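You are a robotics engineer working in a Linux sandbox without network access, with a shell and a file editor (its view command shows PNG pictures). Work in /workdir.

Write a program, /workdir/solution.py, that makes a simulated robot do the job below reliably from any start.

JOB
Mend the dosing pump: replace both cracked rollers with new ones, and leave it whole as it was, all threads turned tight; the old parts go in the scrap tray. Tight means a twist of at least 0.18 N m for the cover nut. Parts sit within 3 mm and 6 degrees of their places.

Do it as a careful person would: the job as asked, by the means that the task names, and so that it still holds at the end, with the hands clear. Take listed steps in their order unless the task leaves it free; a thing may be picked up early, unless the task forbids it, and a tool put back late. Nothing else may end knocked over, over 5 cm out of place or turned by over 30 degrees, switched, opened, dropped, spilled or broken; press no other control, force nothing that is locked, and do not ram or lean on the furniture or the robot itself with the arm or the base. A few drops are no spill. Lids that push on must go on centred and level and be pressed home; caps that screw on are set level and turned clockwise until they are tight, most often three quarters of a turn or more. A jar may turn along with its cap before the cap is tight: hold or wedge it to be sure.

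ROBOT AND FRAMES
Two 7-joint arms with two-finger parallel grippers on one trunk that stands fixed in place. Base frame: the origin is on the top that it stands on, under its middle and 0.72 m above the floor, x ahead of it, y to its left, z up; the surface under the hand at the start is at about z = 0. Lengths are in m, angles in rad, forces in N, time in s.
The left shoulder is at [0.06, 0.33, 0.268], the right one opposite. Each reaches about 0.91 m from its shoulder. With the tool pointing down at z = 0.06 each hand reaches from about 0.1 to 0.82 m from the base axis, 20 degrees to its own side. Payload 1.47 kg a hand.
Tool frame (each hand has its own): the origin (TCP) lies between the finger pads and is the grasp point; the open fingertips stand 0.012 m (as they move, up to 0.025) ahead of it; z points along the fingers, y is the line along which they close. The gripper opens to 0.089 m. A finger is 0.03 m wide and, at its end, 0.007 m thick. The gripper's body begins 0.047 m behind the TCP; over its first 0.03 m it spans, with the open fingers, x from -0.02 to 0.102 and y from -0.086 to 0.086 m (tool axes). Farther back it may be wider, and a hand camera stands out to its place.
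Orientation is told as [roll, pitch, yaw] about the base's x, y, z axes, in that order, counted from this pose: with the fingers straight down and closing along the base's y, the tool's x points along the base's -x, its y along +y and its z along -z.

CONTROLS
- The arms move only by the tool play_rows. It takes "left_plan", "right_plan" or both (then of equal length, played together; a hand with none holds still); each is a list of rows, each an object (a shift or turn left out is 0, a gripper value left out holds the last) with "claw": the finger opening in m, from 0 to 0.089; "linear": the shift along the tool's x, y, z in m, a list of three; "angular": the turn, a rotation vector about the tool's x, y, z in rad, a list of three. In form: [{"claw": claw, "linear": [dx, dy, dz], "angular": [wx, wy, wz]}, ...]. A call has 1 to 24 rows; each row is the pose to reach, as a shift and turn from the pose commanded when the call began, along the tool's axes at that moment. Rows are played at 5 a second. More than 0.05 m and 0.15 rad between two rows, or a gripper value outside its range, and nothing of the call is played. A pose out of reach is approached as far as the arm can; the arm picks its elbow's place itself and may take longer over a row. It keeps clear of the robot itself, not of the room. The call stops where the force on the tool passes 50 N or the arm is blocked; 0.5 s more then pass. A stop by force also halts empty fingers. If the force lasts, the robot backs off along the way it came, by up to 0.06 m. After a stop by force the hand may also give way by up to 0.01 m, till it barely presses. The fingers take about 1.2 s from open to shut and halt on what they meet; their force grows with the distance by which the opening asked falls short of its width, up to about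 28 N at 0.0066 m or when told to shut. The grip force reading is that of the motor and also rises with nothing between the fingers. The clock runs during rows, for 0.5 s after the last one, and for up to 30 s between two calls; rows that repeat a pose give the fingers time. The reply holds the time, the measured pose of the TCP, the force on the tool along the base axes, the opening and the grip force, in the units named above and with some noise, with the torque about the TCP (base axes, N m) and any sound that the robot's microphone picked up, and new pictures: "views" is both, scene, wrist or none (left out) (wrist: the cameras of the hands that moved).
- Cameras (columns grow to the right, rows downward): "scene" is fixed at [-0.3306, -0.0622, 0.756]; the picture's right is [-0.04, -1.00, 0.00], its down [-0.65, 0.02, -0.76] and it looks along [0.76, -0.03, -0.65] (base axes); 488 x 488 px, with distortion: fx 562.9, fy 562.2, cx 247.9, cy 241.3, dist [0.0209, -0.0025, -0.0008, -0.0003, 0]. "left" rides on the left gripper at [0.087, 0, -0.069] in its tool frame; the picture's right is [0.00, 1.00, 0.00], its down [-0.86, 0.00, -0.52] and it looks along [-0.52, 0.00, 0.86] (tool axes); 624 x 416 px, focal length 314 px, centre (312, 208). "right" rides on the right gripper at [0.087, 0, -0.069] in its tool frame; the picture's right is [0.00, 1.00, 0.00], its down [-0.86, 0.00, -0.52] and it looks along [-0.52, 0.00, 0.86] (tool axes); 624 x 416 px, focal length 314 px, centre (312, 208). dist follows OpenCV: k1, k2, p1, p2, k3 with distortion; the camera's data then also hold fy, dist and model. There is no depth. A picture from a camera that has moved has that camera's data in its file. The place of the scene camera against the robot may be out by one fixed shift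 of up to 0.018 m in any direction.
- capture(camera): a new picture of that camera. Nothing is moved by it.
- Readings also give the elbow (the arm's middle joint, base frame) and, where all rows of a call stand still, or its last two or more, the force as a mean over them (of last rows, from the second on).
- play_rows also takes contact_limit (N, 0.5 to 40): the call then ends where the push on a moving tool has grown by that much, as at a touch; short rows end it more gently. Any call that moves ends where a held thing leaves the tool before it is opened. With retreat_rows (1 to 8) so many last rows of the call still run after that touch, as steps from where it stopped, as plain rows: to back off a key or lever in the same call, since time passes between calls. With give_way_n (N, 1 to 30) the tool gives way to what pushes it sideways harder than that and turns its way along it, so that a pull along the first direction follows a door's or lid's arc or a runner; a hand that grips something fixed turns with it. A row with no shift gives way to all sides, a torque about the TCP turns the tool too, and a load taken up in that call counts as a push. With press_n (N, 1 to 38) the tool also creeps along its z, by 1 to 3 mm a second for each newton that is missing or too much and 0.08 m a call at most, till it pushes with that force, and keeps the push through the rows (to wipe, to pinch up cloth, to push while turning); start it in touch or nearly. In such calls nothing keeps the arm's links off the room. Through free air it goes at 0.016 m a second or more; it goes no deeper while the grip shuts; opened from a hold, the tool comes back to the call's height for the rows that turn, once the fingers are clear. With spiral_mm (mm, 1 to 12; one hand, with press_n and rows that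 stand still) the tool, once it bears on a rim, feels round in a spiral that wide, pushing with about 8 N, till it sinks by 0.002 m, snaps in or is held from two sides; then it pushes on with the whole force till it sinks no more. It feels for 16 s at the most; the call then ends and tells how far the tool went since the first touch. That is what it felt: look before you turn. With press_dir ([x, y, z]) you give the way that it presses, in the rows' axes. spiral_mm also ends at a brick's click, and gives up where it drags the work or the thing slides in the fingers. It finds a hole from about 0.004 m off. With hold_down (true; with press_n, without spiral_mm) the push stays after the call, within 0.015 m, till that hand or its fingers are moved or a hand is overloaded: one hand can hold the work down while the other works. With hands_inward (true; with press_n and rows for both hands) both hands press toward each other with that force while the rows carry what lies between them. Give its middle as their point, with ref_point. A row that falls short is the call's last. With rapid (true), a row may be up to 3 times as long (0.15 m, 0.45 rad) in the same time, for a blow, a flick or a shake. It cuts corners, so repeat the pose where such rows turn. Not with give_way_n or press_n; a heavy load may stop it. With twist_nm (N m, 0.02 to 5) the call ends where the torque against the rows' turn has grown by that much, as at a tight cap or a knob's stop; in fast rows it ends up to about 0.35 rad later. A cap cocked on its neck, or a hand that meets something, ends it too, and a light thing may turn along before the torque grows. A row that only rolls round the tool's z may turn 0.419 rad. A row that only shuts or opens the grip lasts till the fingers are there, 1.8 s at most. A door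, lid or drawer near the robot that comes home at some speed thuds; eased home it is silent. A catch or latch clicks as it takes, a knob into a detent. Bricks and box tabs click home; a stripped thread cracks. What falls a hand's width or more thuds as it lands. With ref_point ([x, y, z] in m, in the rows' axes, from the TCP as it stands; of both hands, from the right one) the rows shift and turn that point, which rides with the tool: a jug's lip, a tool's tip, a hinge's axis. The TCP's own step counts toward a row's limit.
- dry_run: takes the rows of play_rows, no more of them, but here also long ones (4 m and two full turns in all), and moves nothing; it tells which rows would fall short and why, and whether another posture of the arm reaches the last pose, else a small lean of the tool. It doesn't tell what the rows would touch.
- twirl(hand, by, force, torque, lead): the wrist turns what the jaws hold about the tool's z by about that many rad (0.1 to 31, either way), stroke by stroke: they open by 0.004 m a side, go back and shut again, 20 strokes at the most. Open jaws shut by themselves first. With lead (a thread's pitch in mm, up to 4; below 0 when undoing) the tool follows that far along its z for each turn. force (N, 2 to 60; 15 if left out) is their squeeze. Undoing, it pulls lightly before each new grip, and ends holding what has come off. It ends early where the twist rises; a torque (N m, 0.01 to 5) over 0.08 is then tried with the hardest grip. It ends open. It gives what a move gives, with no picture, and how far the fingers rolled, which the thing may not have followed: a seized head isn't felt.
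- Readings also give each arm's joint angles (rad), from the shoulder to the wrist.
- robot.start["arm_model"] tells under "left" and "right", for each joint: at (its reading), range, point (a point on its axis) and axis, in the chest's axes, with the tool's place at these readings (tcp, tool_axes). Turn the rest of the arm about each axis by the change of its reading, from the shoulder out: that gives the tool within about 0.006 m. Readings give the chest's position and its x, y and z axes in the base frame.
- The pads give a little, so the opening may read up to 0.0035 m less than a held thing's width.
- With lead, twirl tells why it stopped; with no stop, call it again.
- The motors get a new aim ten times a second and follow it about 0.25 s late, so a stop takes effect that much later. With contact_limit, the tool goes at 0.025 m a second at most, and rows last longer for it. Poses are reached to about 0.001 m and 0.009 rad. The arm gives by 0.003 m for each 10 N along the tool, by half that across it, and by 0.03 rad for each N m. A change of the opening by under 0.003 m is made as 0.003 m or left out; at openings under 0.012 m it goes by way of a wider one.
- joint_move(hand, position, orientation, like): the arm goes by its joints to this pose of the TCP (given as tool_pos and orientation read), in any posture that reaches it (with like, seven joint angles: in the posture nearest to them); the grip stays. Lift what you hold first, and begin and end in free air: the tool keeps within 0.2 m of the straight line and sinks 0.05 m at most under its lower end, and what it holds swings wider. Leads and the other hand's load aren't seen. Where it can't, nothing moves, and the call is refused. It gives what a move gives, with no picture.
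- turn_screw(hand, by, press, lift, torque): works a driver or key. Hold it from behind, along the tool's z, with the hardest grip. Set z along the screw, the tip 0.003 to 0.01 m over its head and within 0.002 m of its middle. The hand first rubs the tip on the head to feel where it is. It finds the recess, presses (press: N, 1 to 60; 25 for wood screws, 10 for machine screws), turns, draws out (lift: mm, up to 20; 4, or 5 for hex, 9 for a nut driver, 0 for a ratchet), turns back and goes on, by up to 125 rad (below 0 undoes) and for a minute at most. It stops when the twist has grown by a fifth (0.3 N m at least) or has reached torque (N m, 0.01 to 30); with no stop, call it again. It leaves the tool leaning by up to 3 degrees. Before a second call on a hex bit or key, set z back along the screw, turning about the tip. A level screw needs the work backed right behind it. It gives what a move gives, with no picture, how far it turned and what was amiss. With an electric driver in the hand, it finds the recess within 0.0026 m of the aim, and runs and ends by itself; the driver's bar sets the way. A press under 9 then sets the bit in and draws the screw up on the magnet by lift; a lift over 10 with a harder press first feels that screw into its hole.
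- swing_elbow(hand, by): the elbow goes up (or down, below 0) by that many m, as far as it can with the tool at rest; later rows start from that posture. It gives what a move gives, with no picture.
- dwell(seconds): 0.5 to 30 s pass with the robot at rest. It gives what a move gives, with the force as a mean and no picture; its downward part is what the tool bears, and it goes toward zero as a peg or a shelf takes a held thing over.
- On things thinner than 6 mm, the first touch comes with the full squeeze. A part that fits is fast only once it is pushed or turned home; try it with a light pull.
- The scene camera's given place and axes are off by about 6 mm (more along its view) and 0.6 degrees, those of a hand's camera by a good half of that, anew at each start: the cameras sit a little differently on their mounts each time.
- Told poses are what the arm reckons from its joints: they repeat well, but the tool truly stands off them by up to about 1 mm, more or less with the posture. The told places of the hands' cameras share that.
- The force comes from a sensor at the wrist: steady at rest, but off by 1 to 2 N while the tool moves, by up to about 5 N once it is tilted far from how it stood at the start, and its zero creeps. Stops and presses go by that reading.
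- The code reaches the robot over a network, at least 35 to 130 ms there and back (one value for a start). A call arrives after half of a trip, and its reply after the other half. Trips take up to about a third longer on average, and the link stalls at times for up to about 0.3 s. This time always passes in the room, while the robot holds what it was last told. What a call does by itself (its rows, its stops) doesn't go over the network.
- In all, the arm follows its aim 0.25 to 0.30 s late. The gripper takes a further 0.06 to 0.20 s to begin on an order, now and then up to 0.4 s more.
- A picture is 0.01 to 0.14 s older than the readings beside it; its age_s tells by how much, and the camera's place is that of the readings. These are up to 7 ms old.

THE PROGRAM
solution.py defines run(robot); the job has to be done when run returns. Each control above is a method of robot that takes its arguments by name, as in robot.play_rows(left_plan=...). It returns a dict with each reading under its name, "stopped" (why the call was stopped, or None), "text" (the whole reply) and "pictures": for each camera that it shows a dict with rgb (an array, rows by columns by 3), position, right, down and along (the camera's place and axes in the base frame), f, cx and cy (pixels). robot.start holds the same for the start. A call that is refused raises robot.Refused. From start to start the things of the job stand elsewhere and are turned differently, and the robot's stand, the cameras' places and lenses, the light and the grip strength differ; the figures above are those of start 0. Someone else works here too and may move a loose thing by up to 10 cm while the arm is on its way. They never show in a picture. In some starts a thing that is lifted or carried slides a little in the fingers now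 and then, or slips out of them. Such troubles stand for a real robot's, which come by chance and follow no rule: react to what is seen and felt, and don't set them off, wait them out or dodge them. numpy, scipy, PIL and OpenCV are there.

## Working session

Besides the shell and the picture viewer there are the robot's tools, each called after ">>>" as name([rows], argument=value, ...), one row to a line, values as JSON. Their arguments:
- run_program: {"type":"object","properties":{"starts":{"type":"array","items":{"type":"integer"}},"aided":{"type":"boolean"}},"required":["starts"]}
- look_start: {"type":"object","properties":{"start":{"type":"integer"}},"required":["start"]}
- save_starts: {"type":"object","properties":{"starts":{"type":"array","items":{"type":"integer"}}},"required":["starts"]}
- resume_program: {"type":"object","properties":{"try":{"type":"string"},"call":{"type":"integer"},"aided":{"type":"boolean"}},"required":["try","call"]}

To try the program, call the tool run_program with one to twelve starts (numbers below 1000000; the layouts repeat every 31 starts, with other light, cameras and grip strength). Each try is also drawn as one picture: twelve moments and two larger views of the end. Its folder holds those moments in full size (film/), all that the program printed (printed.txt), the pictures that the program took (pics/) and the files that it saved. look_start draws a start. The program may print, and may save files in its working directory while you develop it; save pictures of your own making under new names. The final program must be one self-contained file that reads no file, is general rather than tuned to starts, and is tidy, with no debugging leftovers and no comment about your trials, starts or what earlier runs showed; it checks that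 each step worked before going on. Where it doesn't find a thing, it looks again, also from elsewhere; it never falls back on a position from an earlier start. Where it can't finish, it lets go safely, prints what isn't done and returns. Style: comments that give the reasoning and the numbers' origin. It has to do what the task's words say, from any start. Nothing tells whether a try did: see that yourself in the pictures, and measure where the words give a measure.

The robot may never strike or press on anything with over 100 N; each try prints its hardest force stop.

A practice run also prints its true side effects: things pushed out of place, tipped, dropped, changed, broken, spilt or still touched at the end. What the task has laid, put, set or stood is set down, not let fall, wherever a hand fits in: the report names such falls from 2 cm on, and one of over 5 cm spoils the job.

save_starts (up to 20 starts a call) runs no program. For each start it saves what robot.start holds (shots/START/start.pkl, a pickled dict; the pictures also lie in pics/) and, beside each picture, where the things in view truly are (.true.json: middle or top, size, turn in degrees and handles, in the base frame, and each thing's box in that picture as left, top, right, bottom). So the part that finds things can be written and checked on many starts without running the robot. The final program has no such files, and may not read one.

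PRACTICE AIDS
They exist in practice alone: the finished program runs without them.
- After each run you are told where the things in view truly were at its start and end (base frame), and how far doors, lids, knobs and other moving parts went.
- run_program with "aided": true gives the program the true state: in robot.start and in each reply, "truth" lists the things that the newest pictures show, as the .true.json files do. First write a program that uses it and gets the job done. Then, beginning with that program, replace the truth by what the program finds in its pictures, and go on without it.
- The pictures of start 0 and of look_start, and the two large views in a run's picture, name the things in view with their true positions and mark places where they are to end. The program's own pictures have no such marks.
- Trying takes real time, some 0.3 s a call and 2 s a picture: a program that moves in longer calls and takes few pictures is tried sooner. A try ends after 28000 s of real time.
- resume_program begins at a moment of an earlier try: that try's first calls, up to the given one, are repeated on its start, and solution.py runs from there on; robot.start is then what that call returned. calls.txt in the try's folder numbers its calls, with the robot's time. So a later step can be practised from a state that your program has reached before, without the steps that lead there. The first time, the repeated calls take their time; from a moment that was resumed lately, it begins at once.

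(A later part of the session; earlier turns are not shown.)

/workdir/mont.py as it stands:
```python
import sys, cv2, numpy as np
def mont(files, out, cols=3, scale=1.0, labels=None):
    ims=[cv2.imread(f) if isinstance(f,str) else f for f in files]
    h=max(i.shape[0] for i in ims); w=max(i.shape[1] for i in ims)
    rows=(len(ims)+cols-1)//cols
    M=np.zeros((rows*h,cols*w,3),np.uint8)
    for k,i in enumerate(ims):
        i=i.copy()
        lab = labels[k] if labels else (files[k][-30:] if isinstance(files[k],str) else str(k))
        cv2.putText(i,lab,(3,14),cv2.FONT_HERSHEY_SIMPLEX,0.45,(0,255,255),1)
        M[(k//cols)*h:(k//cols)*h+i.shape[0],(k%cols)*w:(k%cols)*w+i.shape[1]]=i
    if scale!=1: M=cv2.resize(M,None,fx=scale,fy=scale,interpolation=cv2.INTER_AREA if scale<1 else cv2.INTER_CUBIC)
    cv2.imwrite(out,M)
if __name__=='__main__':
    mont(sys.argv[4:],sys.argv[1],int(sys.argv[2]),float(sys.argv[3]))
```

View /workdir/v/a.png

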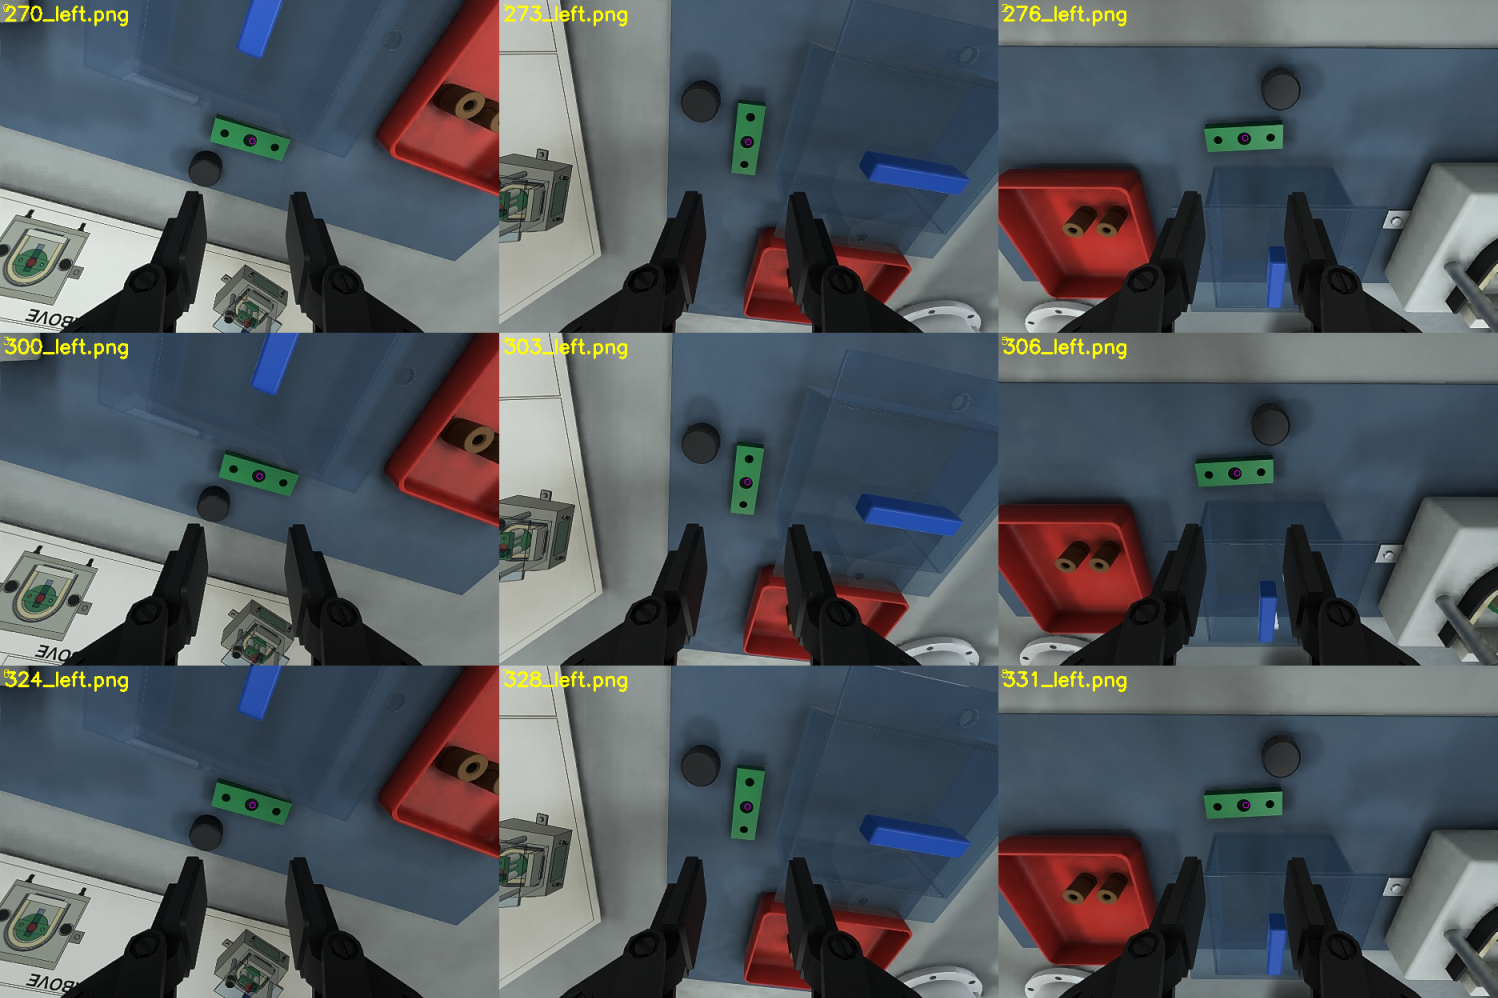

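View /workdir/v/b.png

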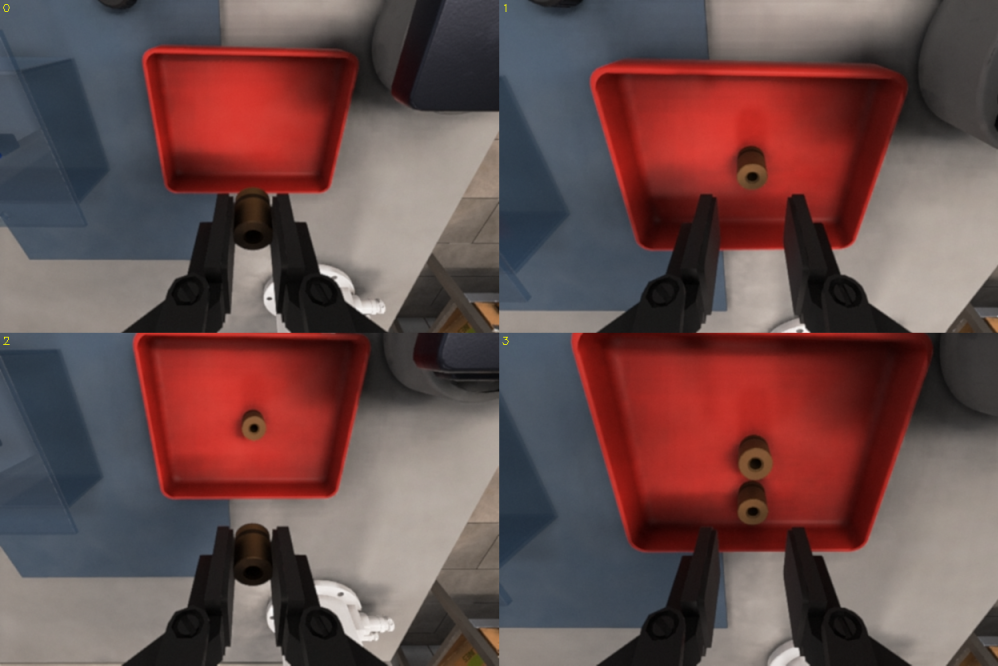

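```bash
cd /workdir; sed -n 1055,1110p solution.py; grep -n "    def " solution.py | sed -n 1,200p | awk '{printf "%s %s; ", $1,$3}'; grep -n "which is not the\|is not to be seen" solution.py
```

```text
LEANS = [(pitch / 20, roll / 20) for pitch in range(-13, 21) for roll in range(-10, 11)]
UP_AT_LEAN = np.array([Pose(None, 0.0, *lean).axes[2] for lean in LEANS])


def best_lean(up):
    """The lean that has this direction of the tool frame most nearly upward, and the angle that is left."""
    best = np.argmax(UP_AT_LEAN @ up)
    return LEANS[best], np.arccos(min(UP_AT_LEAN[best] @ up, 1))


def grip_pose(kind, top, yaw, pitch=0.0, shift=0.0):
    """The pose that grips a standing part `shift` off the fingers' middle; None if under 5 mm of it is held.

    The fingertips go to their usual depth, or less deep if a leaning finger's corner would touch the bench.
    """
    depth = min(TIP - kind.hold, kind.tall - 0.015 * abs(np.sin(pitch)) - 0.0015)
    if depth - shift * np.tan(pitch) < 0.005:
        return None
    return Pose(top + at(shift * unit(yaw), -depth), yaw, pitch).backed(TIP)


def any_grips(kind, lie):
    """Grips on a part that lies anyhow, as (width, [(pose, cost), ...]). The cheapest let a lean of the hand stand it up."""
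    floor = lie.floor(kind)
    turns, grips = [(spin, 0) for spin in range(0, 360, 15 if kind.round else 90)], {}
    if not kind.base:
        turns, tips, shifts = turns + [(0, 90), (0, -90)], range(0, 360, 10), (0, -0.007, 0.007)
    elif lie.tilt < 0.8:  # the cover's handle is best taken square to its plate
        tips, shifts = [0], (0, -0.007, 0.007)
    else:  # on its side, it is taken by its ends with the fingers' corners
        tips, shifts = range(-50, 51, 10), (-0.011, -0.007, 0.007, 0.011)
    for (spin, sideways), tip in product(turns, tips):
        tool = Rot.from_euler("yxz", [tip, sideways, spin], degrees=True).as_matrix() @ UPRIGHT  # in the part's frame
        lean = Pose.of(None, lie.axes @ tool)
        width = round(np.ptp(kind.shape @ tool[:, 1]), 3)
        if not (-0.65 <= lean.pitch <= 1.0 and abs(lean.roll) <= 0.5 and width < 0.065):
            continue
        release, left = min((best_lean(way * tool[2]) for way in kind.ways_up), key=lambda found: found[1])
        up, hand = Pose(None, 0.0, *release).axes[2], hand_points(width + 0.018)
        body = (kind.skin + [0, 0, kind.height / 2]) @ tool
        for shift, depth in product(shifts, (0.008, 0.005, 0.002, -0.002)):
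            middle = np.array([shift, 0, TIP - depth])  # the part's, in the tool frame
            if kind.base and Solid((0, 0, -kind.height / 2), 0, kind.base).distance((hand - middle) @ tool.T).min() < 0.002:
                continue
            pose, bite = lean.moved_to(lie.middle - lean.axes @ middle), depth + abs(tool[2, 2]) * kind.height / 2
            if bite > 0.004 and (pose.place[2] + hand @ lean.axes[2]).min() > floor + 0.0012:
                # Let go up to 0.25 rad off the upright, or a few mm high, it still comes to stand.
                fall = max(((middle + body) @ up).min() - (hand @ up).min(), 0)
                cost = 0.06 * max(left - 0.25, 0) + 0.5 * fall + 0.3 * (abs(shift) + abs(width - kind.width))
                grips.setdefault(width, []).append((pose, cost - 2 * min(bite, 0.01)))
    return sorted(grips.items(), key=lambda item: min(cost for _, cost in item[1]))


class Hand:
    """The working hand with its camera, and what it knows of the things round it."""

59: of(cls,; 64: axes(self):; 68: moved_to(self,; 71: at_height(self,; 74: backed(self,; 81: __init__(self,; 91: read(self,; 95: pose(self):; 99: aimed(self):; 104: width(self):; 108: joints(self):; 112: wrist(self):; 117: flipped(self):; 122: forget_aim(self):; 126: bearing(self,; 129: wrist_for(self,; 133: with_wrist(self,; 137: within_reach(self,; 148: posture_for(self,; 163: raise_elbow(self):; 169: mend_posture(self,; 178: repose(self,; 190: rows_to(self,; 203: path(self,; 220: short_rows(self,; 229: trial(self,; 238: setbacks(self,; 243: send(self,; 248: play(self,; 266: follow(self,; 274: grip(self,; 279: press(self,; 285: roll_rows(angle,; 289: roll(self,; 299: free_roll(self,; 381: __init__(self,; 391: set_mount(self,; 395: project(self,; 399: on_plane(self,; 405: inside(self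,; 409: covered(self,; 418: sample(self,; 422: at_points(self,; 425: in_sight(self,; 429: background(self,; 435: mask(self,; 452: bare_bench(self):; 469: blobs(self,; 532: __init__(self,; 569: __init__(self,; 581: misses(x):; 652: tilt(self):; 655: points(self,; 659: floor(self,; 663: upside_down(self):; 666: facing(self,; 699: __init__(self,; 703: nestled(self,; 711: filled(self,; 719: fitted(self,; 737: best(self,; 744: hollow(self,; 754: top_up(self,; 777: __init__(self,; 780: point(self,; 783: local(self,; 786: from_wall(self,; 789: owns(self,; 794: marks(self):; 799: facing(self,; 830: by_mark(x):; 889: __init__(self,; 893: height(self):; 896: beside(self,; 901: distance(self,; 905: corners(self):; 914: __init__(self,; 918: distance(self,; 929: __init__(self,; 952: depth(self,; 955: least_under(self,; 961: look_up(self,; 965: distance(self,; 990: __init__(self,; 1005: stand(self,; 1011: place(self):; 1014: lose(self):; 1020: note_grip(self,; 1034: held_points(self):; 1037: solids(self):; 1111: __init__(self,; 1119: look(self):; 1126: solids(self,; 1133: outside(self,; 1137: room(self,; 1145: elbow_room(self,; 1149: ease(self,; 1169: map_slack(self,; 1173: ranked(self,; 1185: margins(self,; 1197: tight_grips(self,; 1201: changed(pose,; 1214: level_leg(self,; 1226: routes(self,; 1244: ways(self,; 1259: travel(self,; 1277: find_way(self,; 1286: approach(self,; 1305: can_rise(self):; 1309: go_to_hub(self):; 1324: withdraw(self):; 1329: go(self,; 1334: check_load(self):; 1342: lower(self,; 1351: back_off(self,; 1354: lower_round(self,; 1362: close_on(self,; 1374: let_go(self,; 1382: park(self,; 1387: cost(place):; 1408: change_hands(self):; 1433: __init__(self,; 1439: look_down_on(self,; 1450: look_closely(self,; 1471: looks(self,; 1479: find_pump(self,; 1492: measure_pump(self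):; 1510: list_parts(self):; 1514: part(name,; 1524: loose(self,; 1537: survey(self):; 1565: free_spots(self,; 1593: recognise(self,; 1609: review(self):; 1621: clearance(self,; 1625: resting(self,; 1631: doubt(self,; 1640: suspects(self,; 1662: examine(self,; 1677: lookouts(self,; 1683: search(self,; 1711: note_lie(part,; 1729: find_tray(self):; 1733: shows(self,; 1746: seat_poses(self,; 1758: take_out(self,; 1768: hover_over(self,; 1782: open_over(self,; 1789: pick_up(self,; 1811: lift_out(self,; 1830: gather(self,; 1837: make_room(self,; 1848: prise_out(self,; 1867: seize(self,; 1875: fetch(self,; 1886: next_step(self,; 1891: advance(self,; 1900: set_down(self,; 1912: standing_pose(self,; 1919: set_down_at(self,; 1925: lay_aside(self,; 1939: empty_hand(self):; 1949: scrap(self,; 1967: in_tray(self,; 1971: check_scrapped(self,; 1981: check_grip(self,; 1989: put_in(self,; 2008: snap(self):; 2017: check_seat(self,; 2027: reach_for(self,; 2035: regrip(self,; 2043: screw(self,; 2046: unscrew(self,; 2065: wind_up(self,; 2083: tighten(self,; 2103: remove(self,; 2111: discard(self,; 2125: fit(self,; 2135: attempt(self,; 2149: prepare(self):; 2169: leave(self):; 1370:            raise Failure("the fingers closed to %.1f mm, which is not the %s" % (closed * 1000, part.name))
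1490:        raise Failure("the pump is not to be seen")
1707:            raise Failure("the %s is not to be seen" % part.name)
1731:            raise Failure("the scrap tray is not to be seen")
```

```bash
cd /workdir; python - <<'E'
import json,glob
for n in [218,224,228,235,238,243,250,255,258,262,267,270,273,276,290,300]:
    try:
        d=json.load(open(f'runs/066_start489/pics/{n:03d}_left.json'))
        print(n,[round(x,3) for x in d['position']],[round(x,2) for x in d['along']],[k for k in d if k not in('position','along','right','down')][:8])
    except Exception as e: print(n,e)
E
sed -n 225,275p runs/066_start489/calls.txt | tr '\n' ';'; ls dev; cat build.sh
```

```text
218 [0.223, -0.029, 0.106] [-0.45, 0.26, -0.85] ['f', 'cx', 'cy', 'age_s']
224 [0.272, -0.217, 0.201] [0.01, 0.52, -0.86] ['f', 'cx', 'cy', 'age_s']
228 [0.272, -0.217, 0.204] [0.01, 0.52, -0.86] ['f', 'cx', 'cy', 'age_s']
235 [0.136, -0.256, 0.15] [-0.26, 0.45, -0.86] ['f', 'cx', 'cy', 'age_s']
238 [0.138, -0.257, 0.106] [-0.26, 0.45, -0.86] ['f', 'cx', 'cy', 'age_s']
243 [0.273, -0.257, 0.199] [-0.0, 0.52, -0.85] ['f', 'cx', 'cy', 'age_s']
250 [0.273, -0.257, 0.204] [-0.0, 0.52, -0.85] ['f', 'cx', 'cy', 'age_s']
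255 [0.39, 0.098, 0.143] [0.0, 0.52, -0.85] ['f', 'cx', 'cy', 'age_s']
258 [0.391, 0.099, 0.099] [0.0, 0.52, -0.86] ['f', 'cx', 'cy', 'age_s']
262 [0.391, 0.099, 0.143] [0.0, 0.52, -0.86] ['f', 'cx', 'cy', 'age_s']
267 [0.408, 0.185, 0.4] [0.09, 0.0, -1.0] ['f', 'cx', 'cy', 'age_s']
270 [0.283, 0.058, 0.189] [0.49, 0.18, -0.86] ['f', 'cx', 'cy', 'age_s']
273 [0.378, 0.004, 0.188] [-0.09, 0.51, -0.85] ['f', 'cx', 'cy', 'age_s']
276 [0.447, 0.088, 0.189] [-0.52, 0.0, -0.86] ['f', 'cx', 'cy', 'age_s']
290 [0.408, 0.186, 0.4] [0.09, 0.0, -1.0] ['f', 'cx', 'cy', 'age_s']
300 [0.284, 0.053, 0.19] [0.48, 0.18, -0.86] ['f', 'cx', 'cy', 'age_s']
225 430.1 s dry_run;226 435.2 s play_rows;227 435.3 s capture;228 438.2 s dry_run;229 441.7 s play_rows;230 441.8 s capture;231 442.4 s dry_run;232 445.8 s play_rows;233 445.9 s capture;234 446.2 s dry_run;235 449.7 s play_rows;236 449.8 s capture;237 453.9 s play_rows;238 454.0 s dry_run;239 455.7 s play_rows;240 457.8 s play_rows;241 460.2 s play_rows;242 462.1 s play_rows;243 464.6 s play_rows;244 465.9 s play_rows;245 467.4 s play_rows;246 467.5 s dry_run;247 473.0 s play_rows;248 475.6 s play_rows;249 475.8 s capture;250 480.6 s swing_elbow;251 480.7 s dry_run;252 480.9 s dry_run;253 485.5 s play_rows;254 488.8 s joint_move;255 488.9 s dry_run;256 494.5 s play_rows;257 495.4 s play_rows;258 495.5 s capture;259 495.9 s dry_run;260 499.3 s play_rows;261 499.4 s capture;262 499.7 s dry_run;263 503.2 s play_rows;264 503.3 s capture;265 506.9 s play_rows;266 507.1 s dry_run;267 508.7 s play_rows;268 510.8 s play_rows;269 513.4 s play_rows;270 515.0 s play_rows;271 516.8 s play_rows;272 518.3 s play_rows;273 520.2 s play_rows;274 520.3 s dry_run;275 525.8 s play_rows;astray.py
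bench.py
cand.txt
corner.py
data.py
debug.py
drop.py
drop2.py
drop3.py
drop4.py
e1.py
e10.py
e11.py
e12.py
e12.tmp
e13.py
e14.py
e15.py
e16.py
e17.py
e2.py
e3.py
e4.py
e5.py
e6.py
e7.py
e8.py
e9.py
flow.py
guard.py
head.py
lib0.py
lim.py
motion.py
moved.py
parts.py
side.py
vision.py
#!/bin/bash
# build.sh [clean] [extra.py]
cd /workdir
if [ "$1" = clean ]; then cat dev/{head,motion,vision,parts,astray,bench,flow}.py > solution.py
else cat dev/{head,motion,vision,parts,astray,bench,flow}.py $1 dev/debug.py > solution.py; fi
python3 -c "exec(open('solution.py').read())" && wc -l solution.py
```

```bash
cd /workdir; sed -n 1338,1380p solution.py; sed -n 1450,1470p solution.py; sed -n 1621,1728p solution.py; sed -n 1768,1890p solution.py
```

```text
            self.held, part.where, part.missed = None, "lost", False
            part.top, part.yaw = at(self.arm.aim, part.kind.tall), self.arm.pose.yaw + part.turn
            raise Failure("the %s slipped out of the fingers" % part.name)

    def lower(self, pose, force, slack=0.004):
        """Goes to the pose until something is touched; returns how far short of it the hand is."""
        for limit in (force, force + 2):  # the reading swings by 2 N in motion, so an early stop is tried once more
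            stopped = self.go([pose], step=0.005, contact_limit=limit)
            short = (pose.place - self.arm.pose.place) @ pose.axes[:, 2]
            if not stopped or short < slack:
                break
        return short

    def back_off(self, distance, **options):
        return self.go([self.arm.aimed.backed(distance)], **options)

    def lower_round(self, part, pose, force=4):
        """Takes the open fingers down on both sides of a part."""
        if self.lower(pose, force) > 0.004:
            self.back_off(HOVER, step=0.015)
            if part.where != "pump":
                part.lose()
            raise Blocked("something is in the way of the fingers at the " + part.name)

    def close_on(self, part, width=None):
        """Shuts the fingers, and makes sure by their opening that it is the part they hold."""
        width = width or part.kind.width
        closed = self.arm.grip(0)
        if abs(closed - width) > 0.0035:  # the pads give by that much
            self.arm.grip(max(closed, width) + 0.012)
            self.back_off(HOVER, step=0.015)
            part.lose()
            raise Failure("the fingers closed to %.1f mm, which is not the %s" % (closed * 1000, part.name))
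        part.note_grip(self.arm.pose, width)
        self.held = part

    def let_go(self, where):
        part, pose = self.held, self.arm.pose
        self.held, part.where, part.missed = None, where, False
        part.top, part.yaw = pose.place + pose.axes @ part.offset, pose.yaw + part.turn
        self.arm.grip(part.width + 0.013)
        with suppress(NoWay):  # a leaning hand may have the trunk behind it; the next way begins upward
            self.back_off(HOVER, step=0.015)
    def look_closely(self, part, place):
        """Up to three close pictures of a place, from sides at least 0.5 rad apart and with nothing in front of it."""
        # The place comes to lie a little over the picture's middle, clear of the fingers.
        camera, sight = np.array([0.087, 0, -0.069]), np.array([-0.42, 0, 0.907])
        views, sides = [], []
        for _ in range(3):
            choices = []
            for yaw, pitch, extra in product(np.radians(range(0, 360, 20)), (0, 0.45, 0.9), (0, 0.07)):
                pose, distance = Pose(place, yaw, pitch), 0.17 + part.kind.radius + extra
                side = -pose.axes @ sight
                if all(side @ other < np.cos(0.5) for other in sides):
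                    hidden = self.clearance(place + np.arange(0.02, 0.2, 0.01)[:, None] * side, part).min() < 0.005
                    pose = pose.moved_to(place - pose.axes @ camera + distance * side)
                    choices.append((pose, 0.1 * extra + 0.02 * hidden + 0.001 * abs(self.arm.wrist_for(pose) - self.arm.wrist)))
            try:
                sides.append(-self.approach(self.ranked(choices, 0.04, least=0.012), 0, 0.04).axes @ sight)
            except NoWay:
                break
            views.append(self.look())
        return views

    def clearance(self, points, part):
        """How far points are from the bench and from the known things other than this part."""
        return np.min([solid.distance(points) for solid in self.solids(part) + self.trunk] + [points[..., 2] - MAT / 2], axis=0)

    def resting(self, part, ray, axes):
        """How a part that is turned this way comes to rest when it is let down along a ray (points, downward)."""
        kind, lie = part.kind, Lie(np.zeros(3), axes)
        sunk = -lie.points(kind.skin, kind)[:, 2].min()
        return Lie(ray[np.argmax(np.append(self.clearance(ray - [0, 0, sunk], part)[:-1], 0) <= 0)], axes)

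    def doubt(self, part, place):
        """What speaks against a find, in merit.

        Few things get farther than 15 cm, none lies within another (but for a pin), and the fingers may have been there.
        """
        within = any(solid.distance(place) < 0.002 for solid in self.solids(part) + self.trunk if solid.half.min() > 0.0065)
        return (2 * max(np.linalg.norm(place[:2] - part.top[:2]) - 0.15, 0) + 0.3 * within
                + 0.3 * sum(np.linalg.norm(place - other) < 0.02 for other in part.in_vain))

    def suspects(self, part, view):
        """Where a picture from above shows something like the part, as (merit, place, ray to it), the likeliest first."""
        kind, examination, found = part.kind, Examination([view], part.kind), []
        twins = [other.place for other in self.parts if other is not part and other.kind is kind and other.solids()]
        pixels = [(view.project(seen.top), ring_merit(kind, seen)) for seen in self.loose([view], kind, part)]
        if kind is NEW_ROLLER:  # standing on the pump's white housing, it is as high as in its seat
            rings = [ring_lie([view], view.on_plane(view.project(place), part.seat[2])) for place in ring_places(view)]
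            pixels += [(view.project(lie.middle), lie.merit) for lie in rings
                       if lie.merit > 1.25 and self.clearance(lie.middle - [0, 0, kind.height], part) <= 0]
        pixels += [(pixel, 0.0) for pixel in peaks(patches(view, kind, view.place[2] - 0.04), 0.2)[:60]]
        for pixel, least in pixels:
            ray = view.on_plane(pixel, np.arange(0.17, 0.004, -0.001)[:, None])  # nothing rests higher than a perched cover
            place = self.resting(part, ray, np.eye(3)).middle
            if (place[2] < ray[0, 2] and np.linalg.norm(place - view.place) < 0.6
                    and (self.pump.owns(place) or np.linalg.norm(place[:2] - part.top[:2]) < 0.06)
                    and self.map.look_up(self.map.in_clutter, place) < 0.03
                    and all(np.linalg.norm(place[:2] - top[:2]) > 1.2 * kind.radius for top in twins)):
                starts = [self.resting(part, ray, axes) for axes in attitudes(kind)]
                merit = max(examination.best(starts, 4 if kind.round else 8).merit, least)
                found.append((merit - self.doubt(part, place), place, ray))
        return sorted(found, key=lambda suspect: -suspect[0])

    def examine(self, part, views, ray):
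        """How the part lies, by close pictures, if it is somewhere on this ray."""
        kind, examination, free = part.kind, Examination(views, part.kind), self.clearance(ray, part)
        likely = sum(view.at_points(patches(view, kind, 0.17 + kind.radius), ray) for view in views)
        middle = ray[np.argmax(likely - 20 * np.maximum(free - kind.tall, 0) - 9 * (free < 0))]  # not in the air, not in a thing
        starts = [self.resting(part, ray, axes) for axes in attitudes(kind)]
        starts += [examination.nestled(Lie(middle, axes)) for axes in attitudes(kind)]
        if np.linalg.norm(ray - part.seat, axis=1).min() < 0.03:
            starts.append(Lie(part.seat - [0, 0, kind.height / 2], turned(part.seat_yaw)))
        lies = [examination.top_up(examination.best(starts, 8 if kind.round else 12))]
        if kind is NEW_ROLLER:  # it may stand on the bench, or on the pump
            tops = [seen.top for seen in self.loose(views, kind, part) if np.linalg.norm(ray - seen.top, axis=1).min() < 0.02]
            lies += [ring_lie(views, top) for top in tops + [self.resting(part, ray, np.eye(3)).points(np.zeros(3), kind)]]
        return max(lies, key=lambda lie: lie.merit)

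    def lookouts(self, place):
        """Pictures from over a place, first with the camera over it and then the hand, and from all along the bench."""
        yield from self.looks([place + [0.09, 0, 0], place], 0.3)
        along = ((-0.15, 0), (0.08, 0), (-0.35, 0), (-0.15, -0.17), (-0.15, 0.15), (0.08, 0.18), (0.08, -0.17), (-0.6, 0.05))
        yield from self.looks([self.pump.point(u, v, 0) for u, v in along])

    def search(self, part):
        """Finds a part wherever and however it lies.

        A part in clear sight has a merit of 1.35 or more, one half hidden about 1.1, and look-alikes mostly less than 1.
        So a doubtful find counts only when a few more pictures have shown nothing better.
        """
        part.where, part.floor, tried, far_views, best = "lost", None, [], [], Lie(None, None)
        for count, view in enumerate(self.lookouts(part.top)):
            far_views.append(view)
            fresh = ((place, ray) for merit, place, ray in self.suspects(part, view)
                     if merit > max(best.merit - 0.3, 0.7) and all(np.linalg.norm(place - other) > 0.02 for other in tried))
            for place, ray in islice(fresh, 3):
                views = self.look_closely(part, place)
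                tried += [place] * bool(views)
                if len(views) < 2:
                    views += [far for far in far_views if far.in_sight(place)][-3:] or [view]
                lie = self.examine(part, views, ray)
                merit = lie.merit - self.doubt(part, lie.middle) - 0.6 * (len(views) < 2)  # one picture flatters
                best = max(best, lie._replace(merit=merit), key=lambda lie: lie.merit)
                if best.merit > 1.3:
                    break
            if best.merit > max(1.3 - 0.1 * count, 1.0):
                break
        if best.merit < 0.85:
            raise Failure("the %s is not to be seen" % part.name)
        self.note_lie(part, best)

    @staticmethod
    def note_lie(part, lie):
        """Tells from its lie whether a part is in its seat, stands on the bench or is astray."""
        kind, lowest = part.kind, lie.points(part.kind.skin, part.kind)[:, 2].min()
        # Its height is what the pictures tell least well, but it cannot hover over the bench or be sunk in it.
        if lowest < 0.008:
            lie = lie._replace(middle=lie.middle + [0, 0, np.clip(lowest, 0, MAT + 0.002) - lowest])
        if kind.round:  # the grips count from a level x axis
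            lie = lie._replace(axes=Rot.from_euler("xz", [lie.tilt, heading(lie.axes[:, 2:]) + np.pi / 2]).as_matrix())
        elif lie.axes[:2, 0] @ unit(part.yaw) < 0:
            lie = lie._replace(axes=lie.axes * [-1, -1, 1])
        part.lie, part.where, top = lie, "astray", lie.points(np.zeros(3), kind)
        off = top - part.seat - [0, 0, np.clip(top[2] - part.seat[2], 0, THREAD) * (kind is NUT)]
        askew = 0 if kind.round else abs(np.sin(heading(lie.axes) - part.seat_yaw))
        if lie.tilt < 0.15 and np.linalg.norm(off) < 0.0035 and askew < 0.15:
            part.top, part.yaw, part.where = top - off, part.seat_yaw, "pump"
        elif lie.tilt < 0.12 and lowest < MAT + 0.002 and not part.missed:
            part.stand(at(top, kind.tall + MAT / 2), heading(lie.axes))

    def hover_over(self, part):
        """Goes to HOVER short of the best grip on a part that stands on the bench, and returns that grip's pose.

        A round part in a corner is gripped with a lean and little play; any other as it was in the pump.
        """
        kind = part.kind
        if kind.round:
            leans = [(0.0, 0.0)] + [(pitch, shift) for pitch in (-0.35, -0.55, 0.5, 0.9) for shift in (0.0, -0.007, 0.007)]
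            choices = [(grip_pose(kind, part.top, yaw, pitch, shift), 0.3 * abs(shift))
                       for yaw in np.radians(range(0, 360, 10)) for pitch, shift in leans]
        else:
            choices = [(grip_pose(kind, part.top, part.yaw + turn), -0.01 * np.cos(turn + part.turn)) for turn in (0, np.pi)]
        return self.open_over(part, choices, kind.width)

    def open_over(self, part, choices, width):
        """Goes to HOVER short of the best of these grips with 9 mm of play for each finger, or else with 4 mm."""
        try:
            return self.approach(self.ranked(choices, width + 0.018, part), HOVER, width + 0.018)
        except NoWay:
            return self.approach(self.ranked(choices, width + 0.008, part), HOVER, width + 0.008)

    def pick_up(self, part):
        """Takes a part from the bench. It may be moved at any time, so it is looked at from above and between the fingers."""
        for _ in range(6):
            pose = self.hover_over(part)
            top, yaw, view = part.top, part.yaw, self.look()
            if not self.recognise(part, view):
                break
            pose = pose._replace(place=pose.place + part.top - top, yaw=pose.yaw + part.yaw - yaw)
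            room = self.room([pose], self.outside(self.arm.width), part)[0][0]
            if np.linalg.norm(part.top - top) < 0.008 and abs(part.yaw - yaw) < 0.2 and room > 0:
                self.go([pose.backed(0.03)], step=0.005, contact_limit=8)
                self.lower_round(part, pose)
                if self.shows(part, part.top, part.yaw):
                    self.close_on(part)
                    # With its foot on the mat's edge a small part leans by up to 20 degrees, and stays so in the fingers.
                    if part.floor is None and part.kind is not COVER and 0.12 < mat_share(view, part.kind, part.top) < 0.6:
                        part.true_grip = False
                    self.back_off(0.02, step=0.007)
                    return
                self.back_off(HOVER, step=0.015)
        part.lose()

    def lift_out(self, part, pose, width):
        """Grips a part from HOVER short of this pose, and lifts it clear of any pin or stud that it may have caught on.

        It goes straight up or, in a corner, at the slant that leaves the most room.
        """
        self.lower_round(part, pose, 8)  # they may brush past what the part lies against
        self.close_on(part, width)
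        slants = [np.zeros(2)] + [slope * unit(np.radians(angle)) for slope in (0.25, 0.5, 0.8) for angle in range(0, 360, 20)]
        ways = [[pose.moved_to(pose.place + rise * at(slant, 1)) for rise in np.linspace(0.008, max(part.rise, HOVER), 5)]
                for slant in slants]
        room = [np.minimum(np.min(self.room(way, self.outside(width))[::2], axis=0), 0.008) for way in ways]
        order = np.argsort(0.004 * np.linalg.norm(slants, axis=1) - np.min(room, axis=1) - np.mean(room, axis=1))
        way = next((ways[k] for k in order[:12] if self.arm.trial(ways[k])[0]), [pose.backed(HOVER)])
        with suppress(NoWay):  # it is in the hand, however far that has got
            if self.go(way[-1:], step=0.005, contact_limit=15):
                self.lower(pose, 5)
                self.let_go("lost")
                raise Failure("the %s is stuck" % part.name)

    def gather(self, part):
        """Takes a part that lies anyhow."""
        for width, choices in any_grips(part.kind, part.lie):
            with suppress(NoWay):
                return self.lift_out(part, self.open_over(part, choices, width), width)
        raise NoWay("no grip on the %s has room" % part.name)

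    def make_room(self, part):
        """Lays the nearest loose part elsewhere, if it stands within the room that a finger needs."""
        outline = np.vstack([solid.corners() for solid in part.solids()])
        gaps = {other: min(solid.beside(outline).min() for solid in other.solids())
                for other in self.parts if other is not part and other is not self.tray and other.where == "bench"}
        if min(gaps.values(), default=1) > 0.03:
            raise NoWay("nothing loose is in the way of the " + part.name)
        other = min(gaps, key=gaps.get)
        self.pick_up(other)
        self.empty_hand()

    def prise_out(self, part):
        """Takes a part from a tight corner; if neither hand has found room, with fingers that squeeze past what is beside it."""
        kind = part.kind
        play, least = (0.008, 0.001) if part.defeats < 2 else (0.005, -0.0025)
        if part.where == "bench":
            if not all(self.recognise(part, view) for view in self.looks([part.top + [0.09, 0, 0]], 0.3)):
                return part.lose()
            part.lie, part.where = Lie(part.top - [0, 0, kind.height / 2], turned(part.yaw)), "astray"
        foot = min(self.feet, key=lambda foot: foot.beside(part.place))
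        away = at(unit(heading((part.place - foot.top)[:, None])), 0)
        for width, choices in any_grips(kind, part.lie):
            poses = self.tight_grips(part, [pose for pose, _ in choices], width, width + play, least)[:6]
            # The robot's own outline of a foot is up to 3 mm wider than ours; the nearest pose that it allows is the best.
            for shift in np.linspace(0, 0.003, 5):
                with suppress(NoWay):
                    pose = self.approach([pose.moved_to(pose.place + shift * away) for pose in poses], HOVER, width + play)
                    return self.lift_out(part, pose, width)
        raise NoWay("no grip on the %s has room" % part.name)

    def seize(self, part):
        """Takes a part that is neither in its seat nor lost, by the gentlest means that gets at it."""
        for means in (self.pick_up if part.where == "bench" else self.gather, self.make_room, self.prise_out):
            with suppress(NoWay):
                return means(part)
        part.defeats += 1
        raise NoWay("the fingers cannot get at the " + part.name)

    def fetch(self, part):
        """Has the other hand bring a part that the working hand cannot get at."""
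        self.change_hands()
        try:
            for _ in range(4):
                if part.where in ("bench", "astray", "lost"):
                    self.next_step(part)(part)
        finally:
            self.empty_hand()
            self.change_hands()

    def next_step(self, part):
        """The step from wherever the part is toward having it in the fingers or, from there, upright on the bench."""
        return {"pump": self.unscrew if part.kind is NUT else self.take_out, "bench": self.seize, "astray": self.seize,
                "lost": self.search, "hand": self.lay_aside}[part.where]
```

```bash
cd /workdir; cat > t61.py <<'E'
import cv2,json,numpy as np
from mont import mont
ims=[]
for n in [255,258,262,267,290,335]:
    im=cv2.imread(f'runs/066_start489/pics/{n:03d}_left.png'); cv2.putText(im,str(n),(5,25),0,0.8,(0,255,255),2); ims.append(im)
mont(ims,'v/a.png',3,0.8)
E
python t61.py; sed -n 645,770p solution.py
```

```text
    """How a part lies: the middle of what is seen of it, its axes, and how well that suits the pictures (up to 2)."""

    middle: np.ndarray
    axes: np.ndarray
    merit: float = 0.0

    @property
    def tilt(self):
        return np.arccos(np.clip(self.axes[2, 2], -1, 1))

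    def points(self, shape, kind):
        """The points of a shape whose origin is the centre of the part's top."""
        return self.middle + (shape + [0, 0, kind.height / 2]) @ self.axes.T

    def floor(self, kind):
        """The height of the part's lowest point or, if it lies on something, of the highest floor: the tray's."""
        return min(self.points(kind.skin, kind)[:, 2].min(), 0.007)

    def upside_down(self):
        return self._replace(axes=self.axes * [1, -1, -1])

    def facing(self, view):
        """The cosine between the part's top and the way to the camera."""
        return self.axes[:, 2] @ (view.place - self.middle) / np.linalg.norm(view.place - self.middle)


def likeness(view, kind):
    """For each pixel, from 0 to 1, how much it has the part's colour."""
    if kind is not NEW_ROLLER:
        return view.mask(kind.colour).astype(np.float32)
    light = np.log(view.light + 10)  # its lit side is a fifth brighter than the bench, at the least
    return view.mask("white") * np.clip(6 * (light - np.log(view.background(view.light) + 10)), 0, 1)


def patches(view, kind, distance):
    """For each pixel, how much it is the middle of a patch of the part's colour and size that stands by itself."""
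    scale = view.focal / distance
    image = blurred(likeness(view, kind) * view.open, 0.5 * scale * np.sqrt(kind.half.prod()))
    return image - ring_values(image, 1.8 * scale * kind.half[0])[9]


def attitudes(kind):
    """Ways that a part may lie, close enough together for a fit to get from one of them to the truth."""
    yaws = lambda count: np.arange(count) * np.pi / count
    if kind.round:
        angles = [(0, 0)] + [(np.pi / 2, yaw) for yaw in yaws(6)] + [(0.7, 2 * yaw) for yaw in yaws(4)]
    else:  # on its side the cover rests on the edges of its plate and its narrower foot, at 68 degrees
        angles = list(product((0, -0.55, 0.55, -1.19, 1.19, np.pi) if kind.base else (0, np.pi / 2), yaws(8)))
    return [Rot.from_euler("xz", pair).as_matrix() for pair in angles]


class Examination:
    """Works out how a part lies from some pictures of it."""

    def __init__(self, views, kind):
        self.views, self.kind = views, kind
        self.images = [blurred(likeness(view, kind), 1.5) for view in views]

    def nestled(self, lie):
        """The lie, shifted by up to 12 mm so that most of the body has the part's colour."""
        steps = np.linspace(-0.012, 0.012, 9)
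        shifts = np.stack(np.meshgrid(steps, steps, steps), -1).reshape(-1, 3)
        points = shifts[:, None] + 0.1 * lie.middle + 0.9 * lie.points(self.kind.shape[::3], self.kind)
        score = sum(view.sample(image, view.project(points)).mean(1) for view, image in zip(self.views, self.images))
        return lie._replace(middle=lie.middle + shifts[np.argmax(score - 10 * np.linalg.norm(shifts, axis=1))])

    def filled(self, lie):
        """How much more of the part's colour lies within its outline than in a band round it."""
        shares, body = [], [lie.points(self.kind.shape, self.kind)]
        for view, image in zip(self.views, self.images):
            inner, outer = view.covered(body, 0), view.covered(body, 6)
            shares.append((2 * image[inner].sum() - image[outer].sum()) / max(inner.sum(), 1))
        return np.mean(shares)

    def fitted(self, lie, reaches):
        """Shifts and turns the model freely until its outline, and that of an end in sight, lie on the pictures' edges."""
        kind, half = self.kind, np.array([0, 0, self.kind.height / 2])
        moved = lambda x: (lie.middle + x[:3], Rot.from_rotvec(x[3:]).as_matrix() @ lie.axes)
        for reach in reaches:
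            edges = []
            for view in self.views:
                outlines, facing = [(shape + half, None) for shape in kind.silhouettes], lie.facing(view)
                if abs(facing) > 0.3:
                    outlines += [(shape + np.sign(facing) * half, tint) for shape, tint in kind.face]
                edges += [(view, outline_edges(view, shape, lie.middle, lie.axes, tint, reach)) for shape, tint in outlines]
            misses = lambda pose: np.concatenate([edge_misses(view, found, *pose) for view, found in edges])
            x = least_squares(lambda x: np.concatenate([misses(moved(x)), x * [100, 100, 100, 3, 3, 3]]), np.zeros(6),
                              loss="soft_l1", f_scale=reach / 6, x_scale=[1e-3] * 3 + [0.1] * 3, max_nfev=8).x
            lie = Lie(*moved(x))
        share = (np.abs(misses(lie[:2])) < 1.0).sum() / sum(max(found[3], 0.5 * OUTLINE_POINTS) for _, found in edges)
        return lie._replace(merit=share + self.filled(lie))

    def best(self, starts, reach):
        """The best lie that fits from these starts lead to; they may be off by `reach` pixels."""
        merit = lambda lie: lie.merit
        rough = sorted((self.fitted(lie, (reach, 0.6 * reach)) for lie in starts), key=merit)
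        rough = rough[-max(len(rough) // 5, 4):]
        return max((self.fitted(lie, (max(0.5 * reach, 3), 3, 3)) for lie in rough), key=merit)

    def hollow(self, lie):
        """From 1 if the top shows a dark hole in its middle to -1 if it is plain; 0 if it is not in sight."""
        votes = [0.0]
        for view in self.views:
            if lie.facing(view) > 0.2:
                middle, rim = (view.at_points(view.light + 5, lie.points(circle(radius, 0), self.kind))
                               for radius in (0.002, 0.7 * self.kind.radius))
                votes.append(np.clip(5 * (0.8 - np.percentile(middle, 30) / np.median(rim)), -1, 1))
        return max(votes, key=abs)

    def top_up(self, lie):
        """Gives the name of top to the closed end of a nut or cap, and to the upper side of a part with like ends."""
        if self.kind.blind:
            wrong = self.hollow(lie) > self.hollow(lie.upside_down())
        else:
            wrong = lie.axes[2, 2] < 0 and not self.kind.base
        return lie.upside_down() if wrong else lie


# ---------------------------------------------------------------- the pump

class Pump:
    """The pump's frame: its origin lies between the studs, u runs along them and v toward the closed end."""

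    STUD, ROTOR, PIN = 0.062, 0.010, 0.0205  # the studs' u, the rotor's v, the roller pins' u
    WALL = 0.39  # its bench stands against a wall, this far behind it
    # The fixed pieces as (u, v, half length, half width, top), mirrored in u: housing, feet, hose tails, tube block,
```

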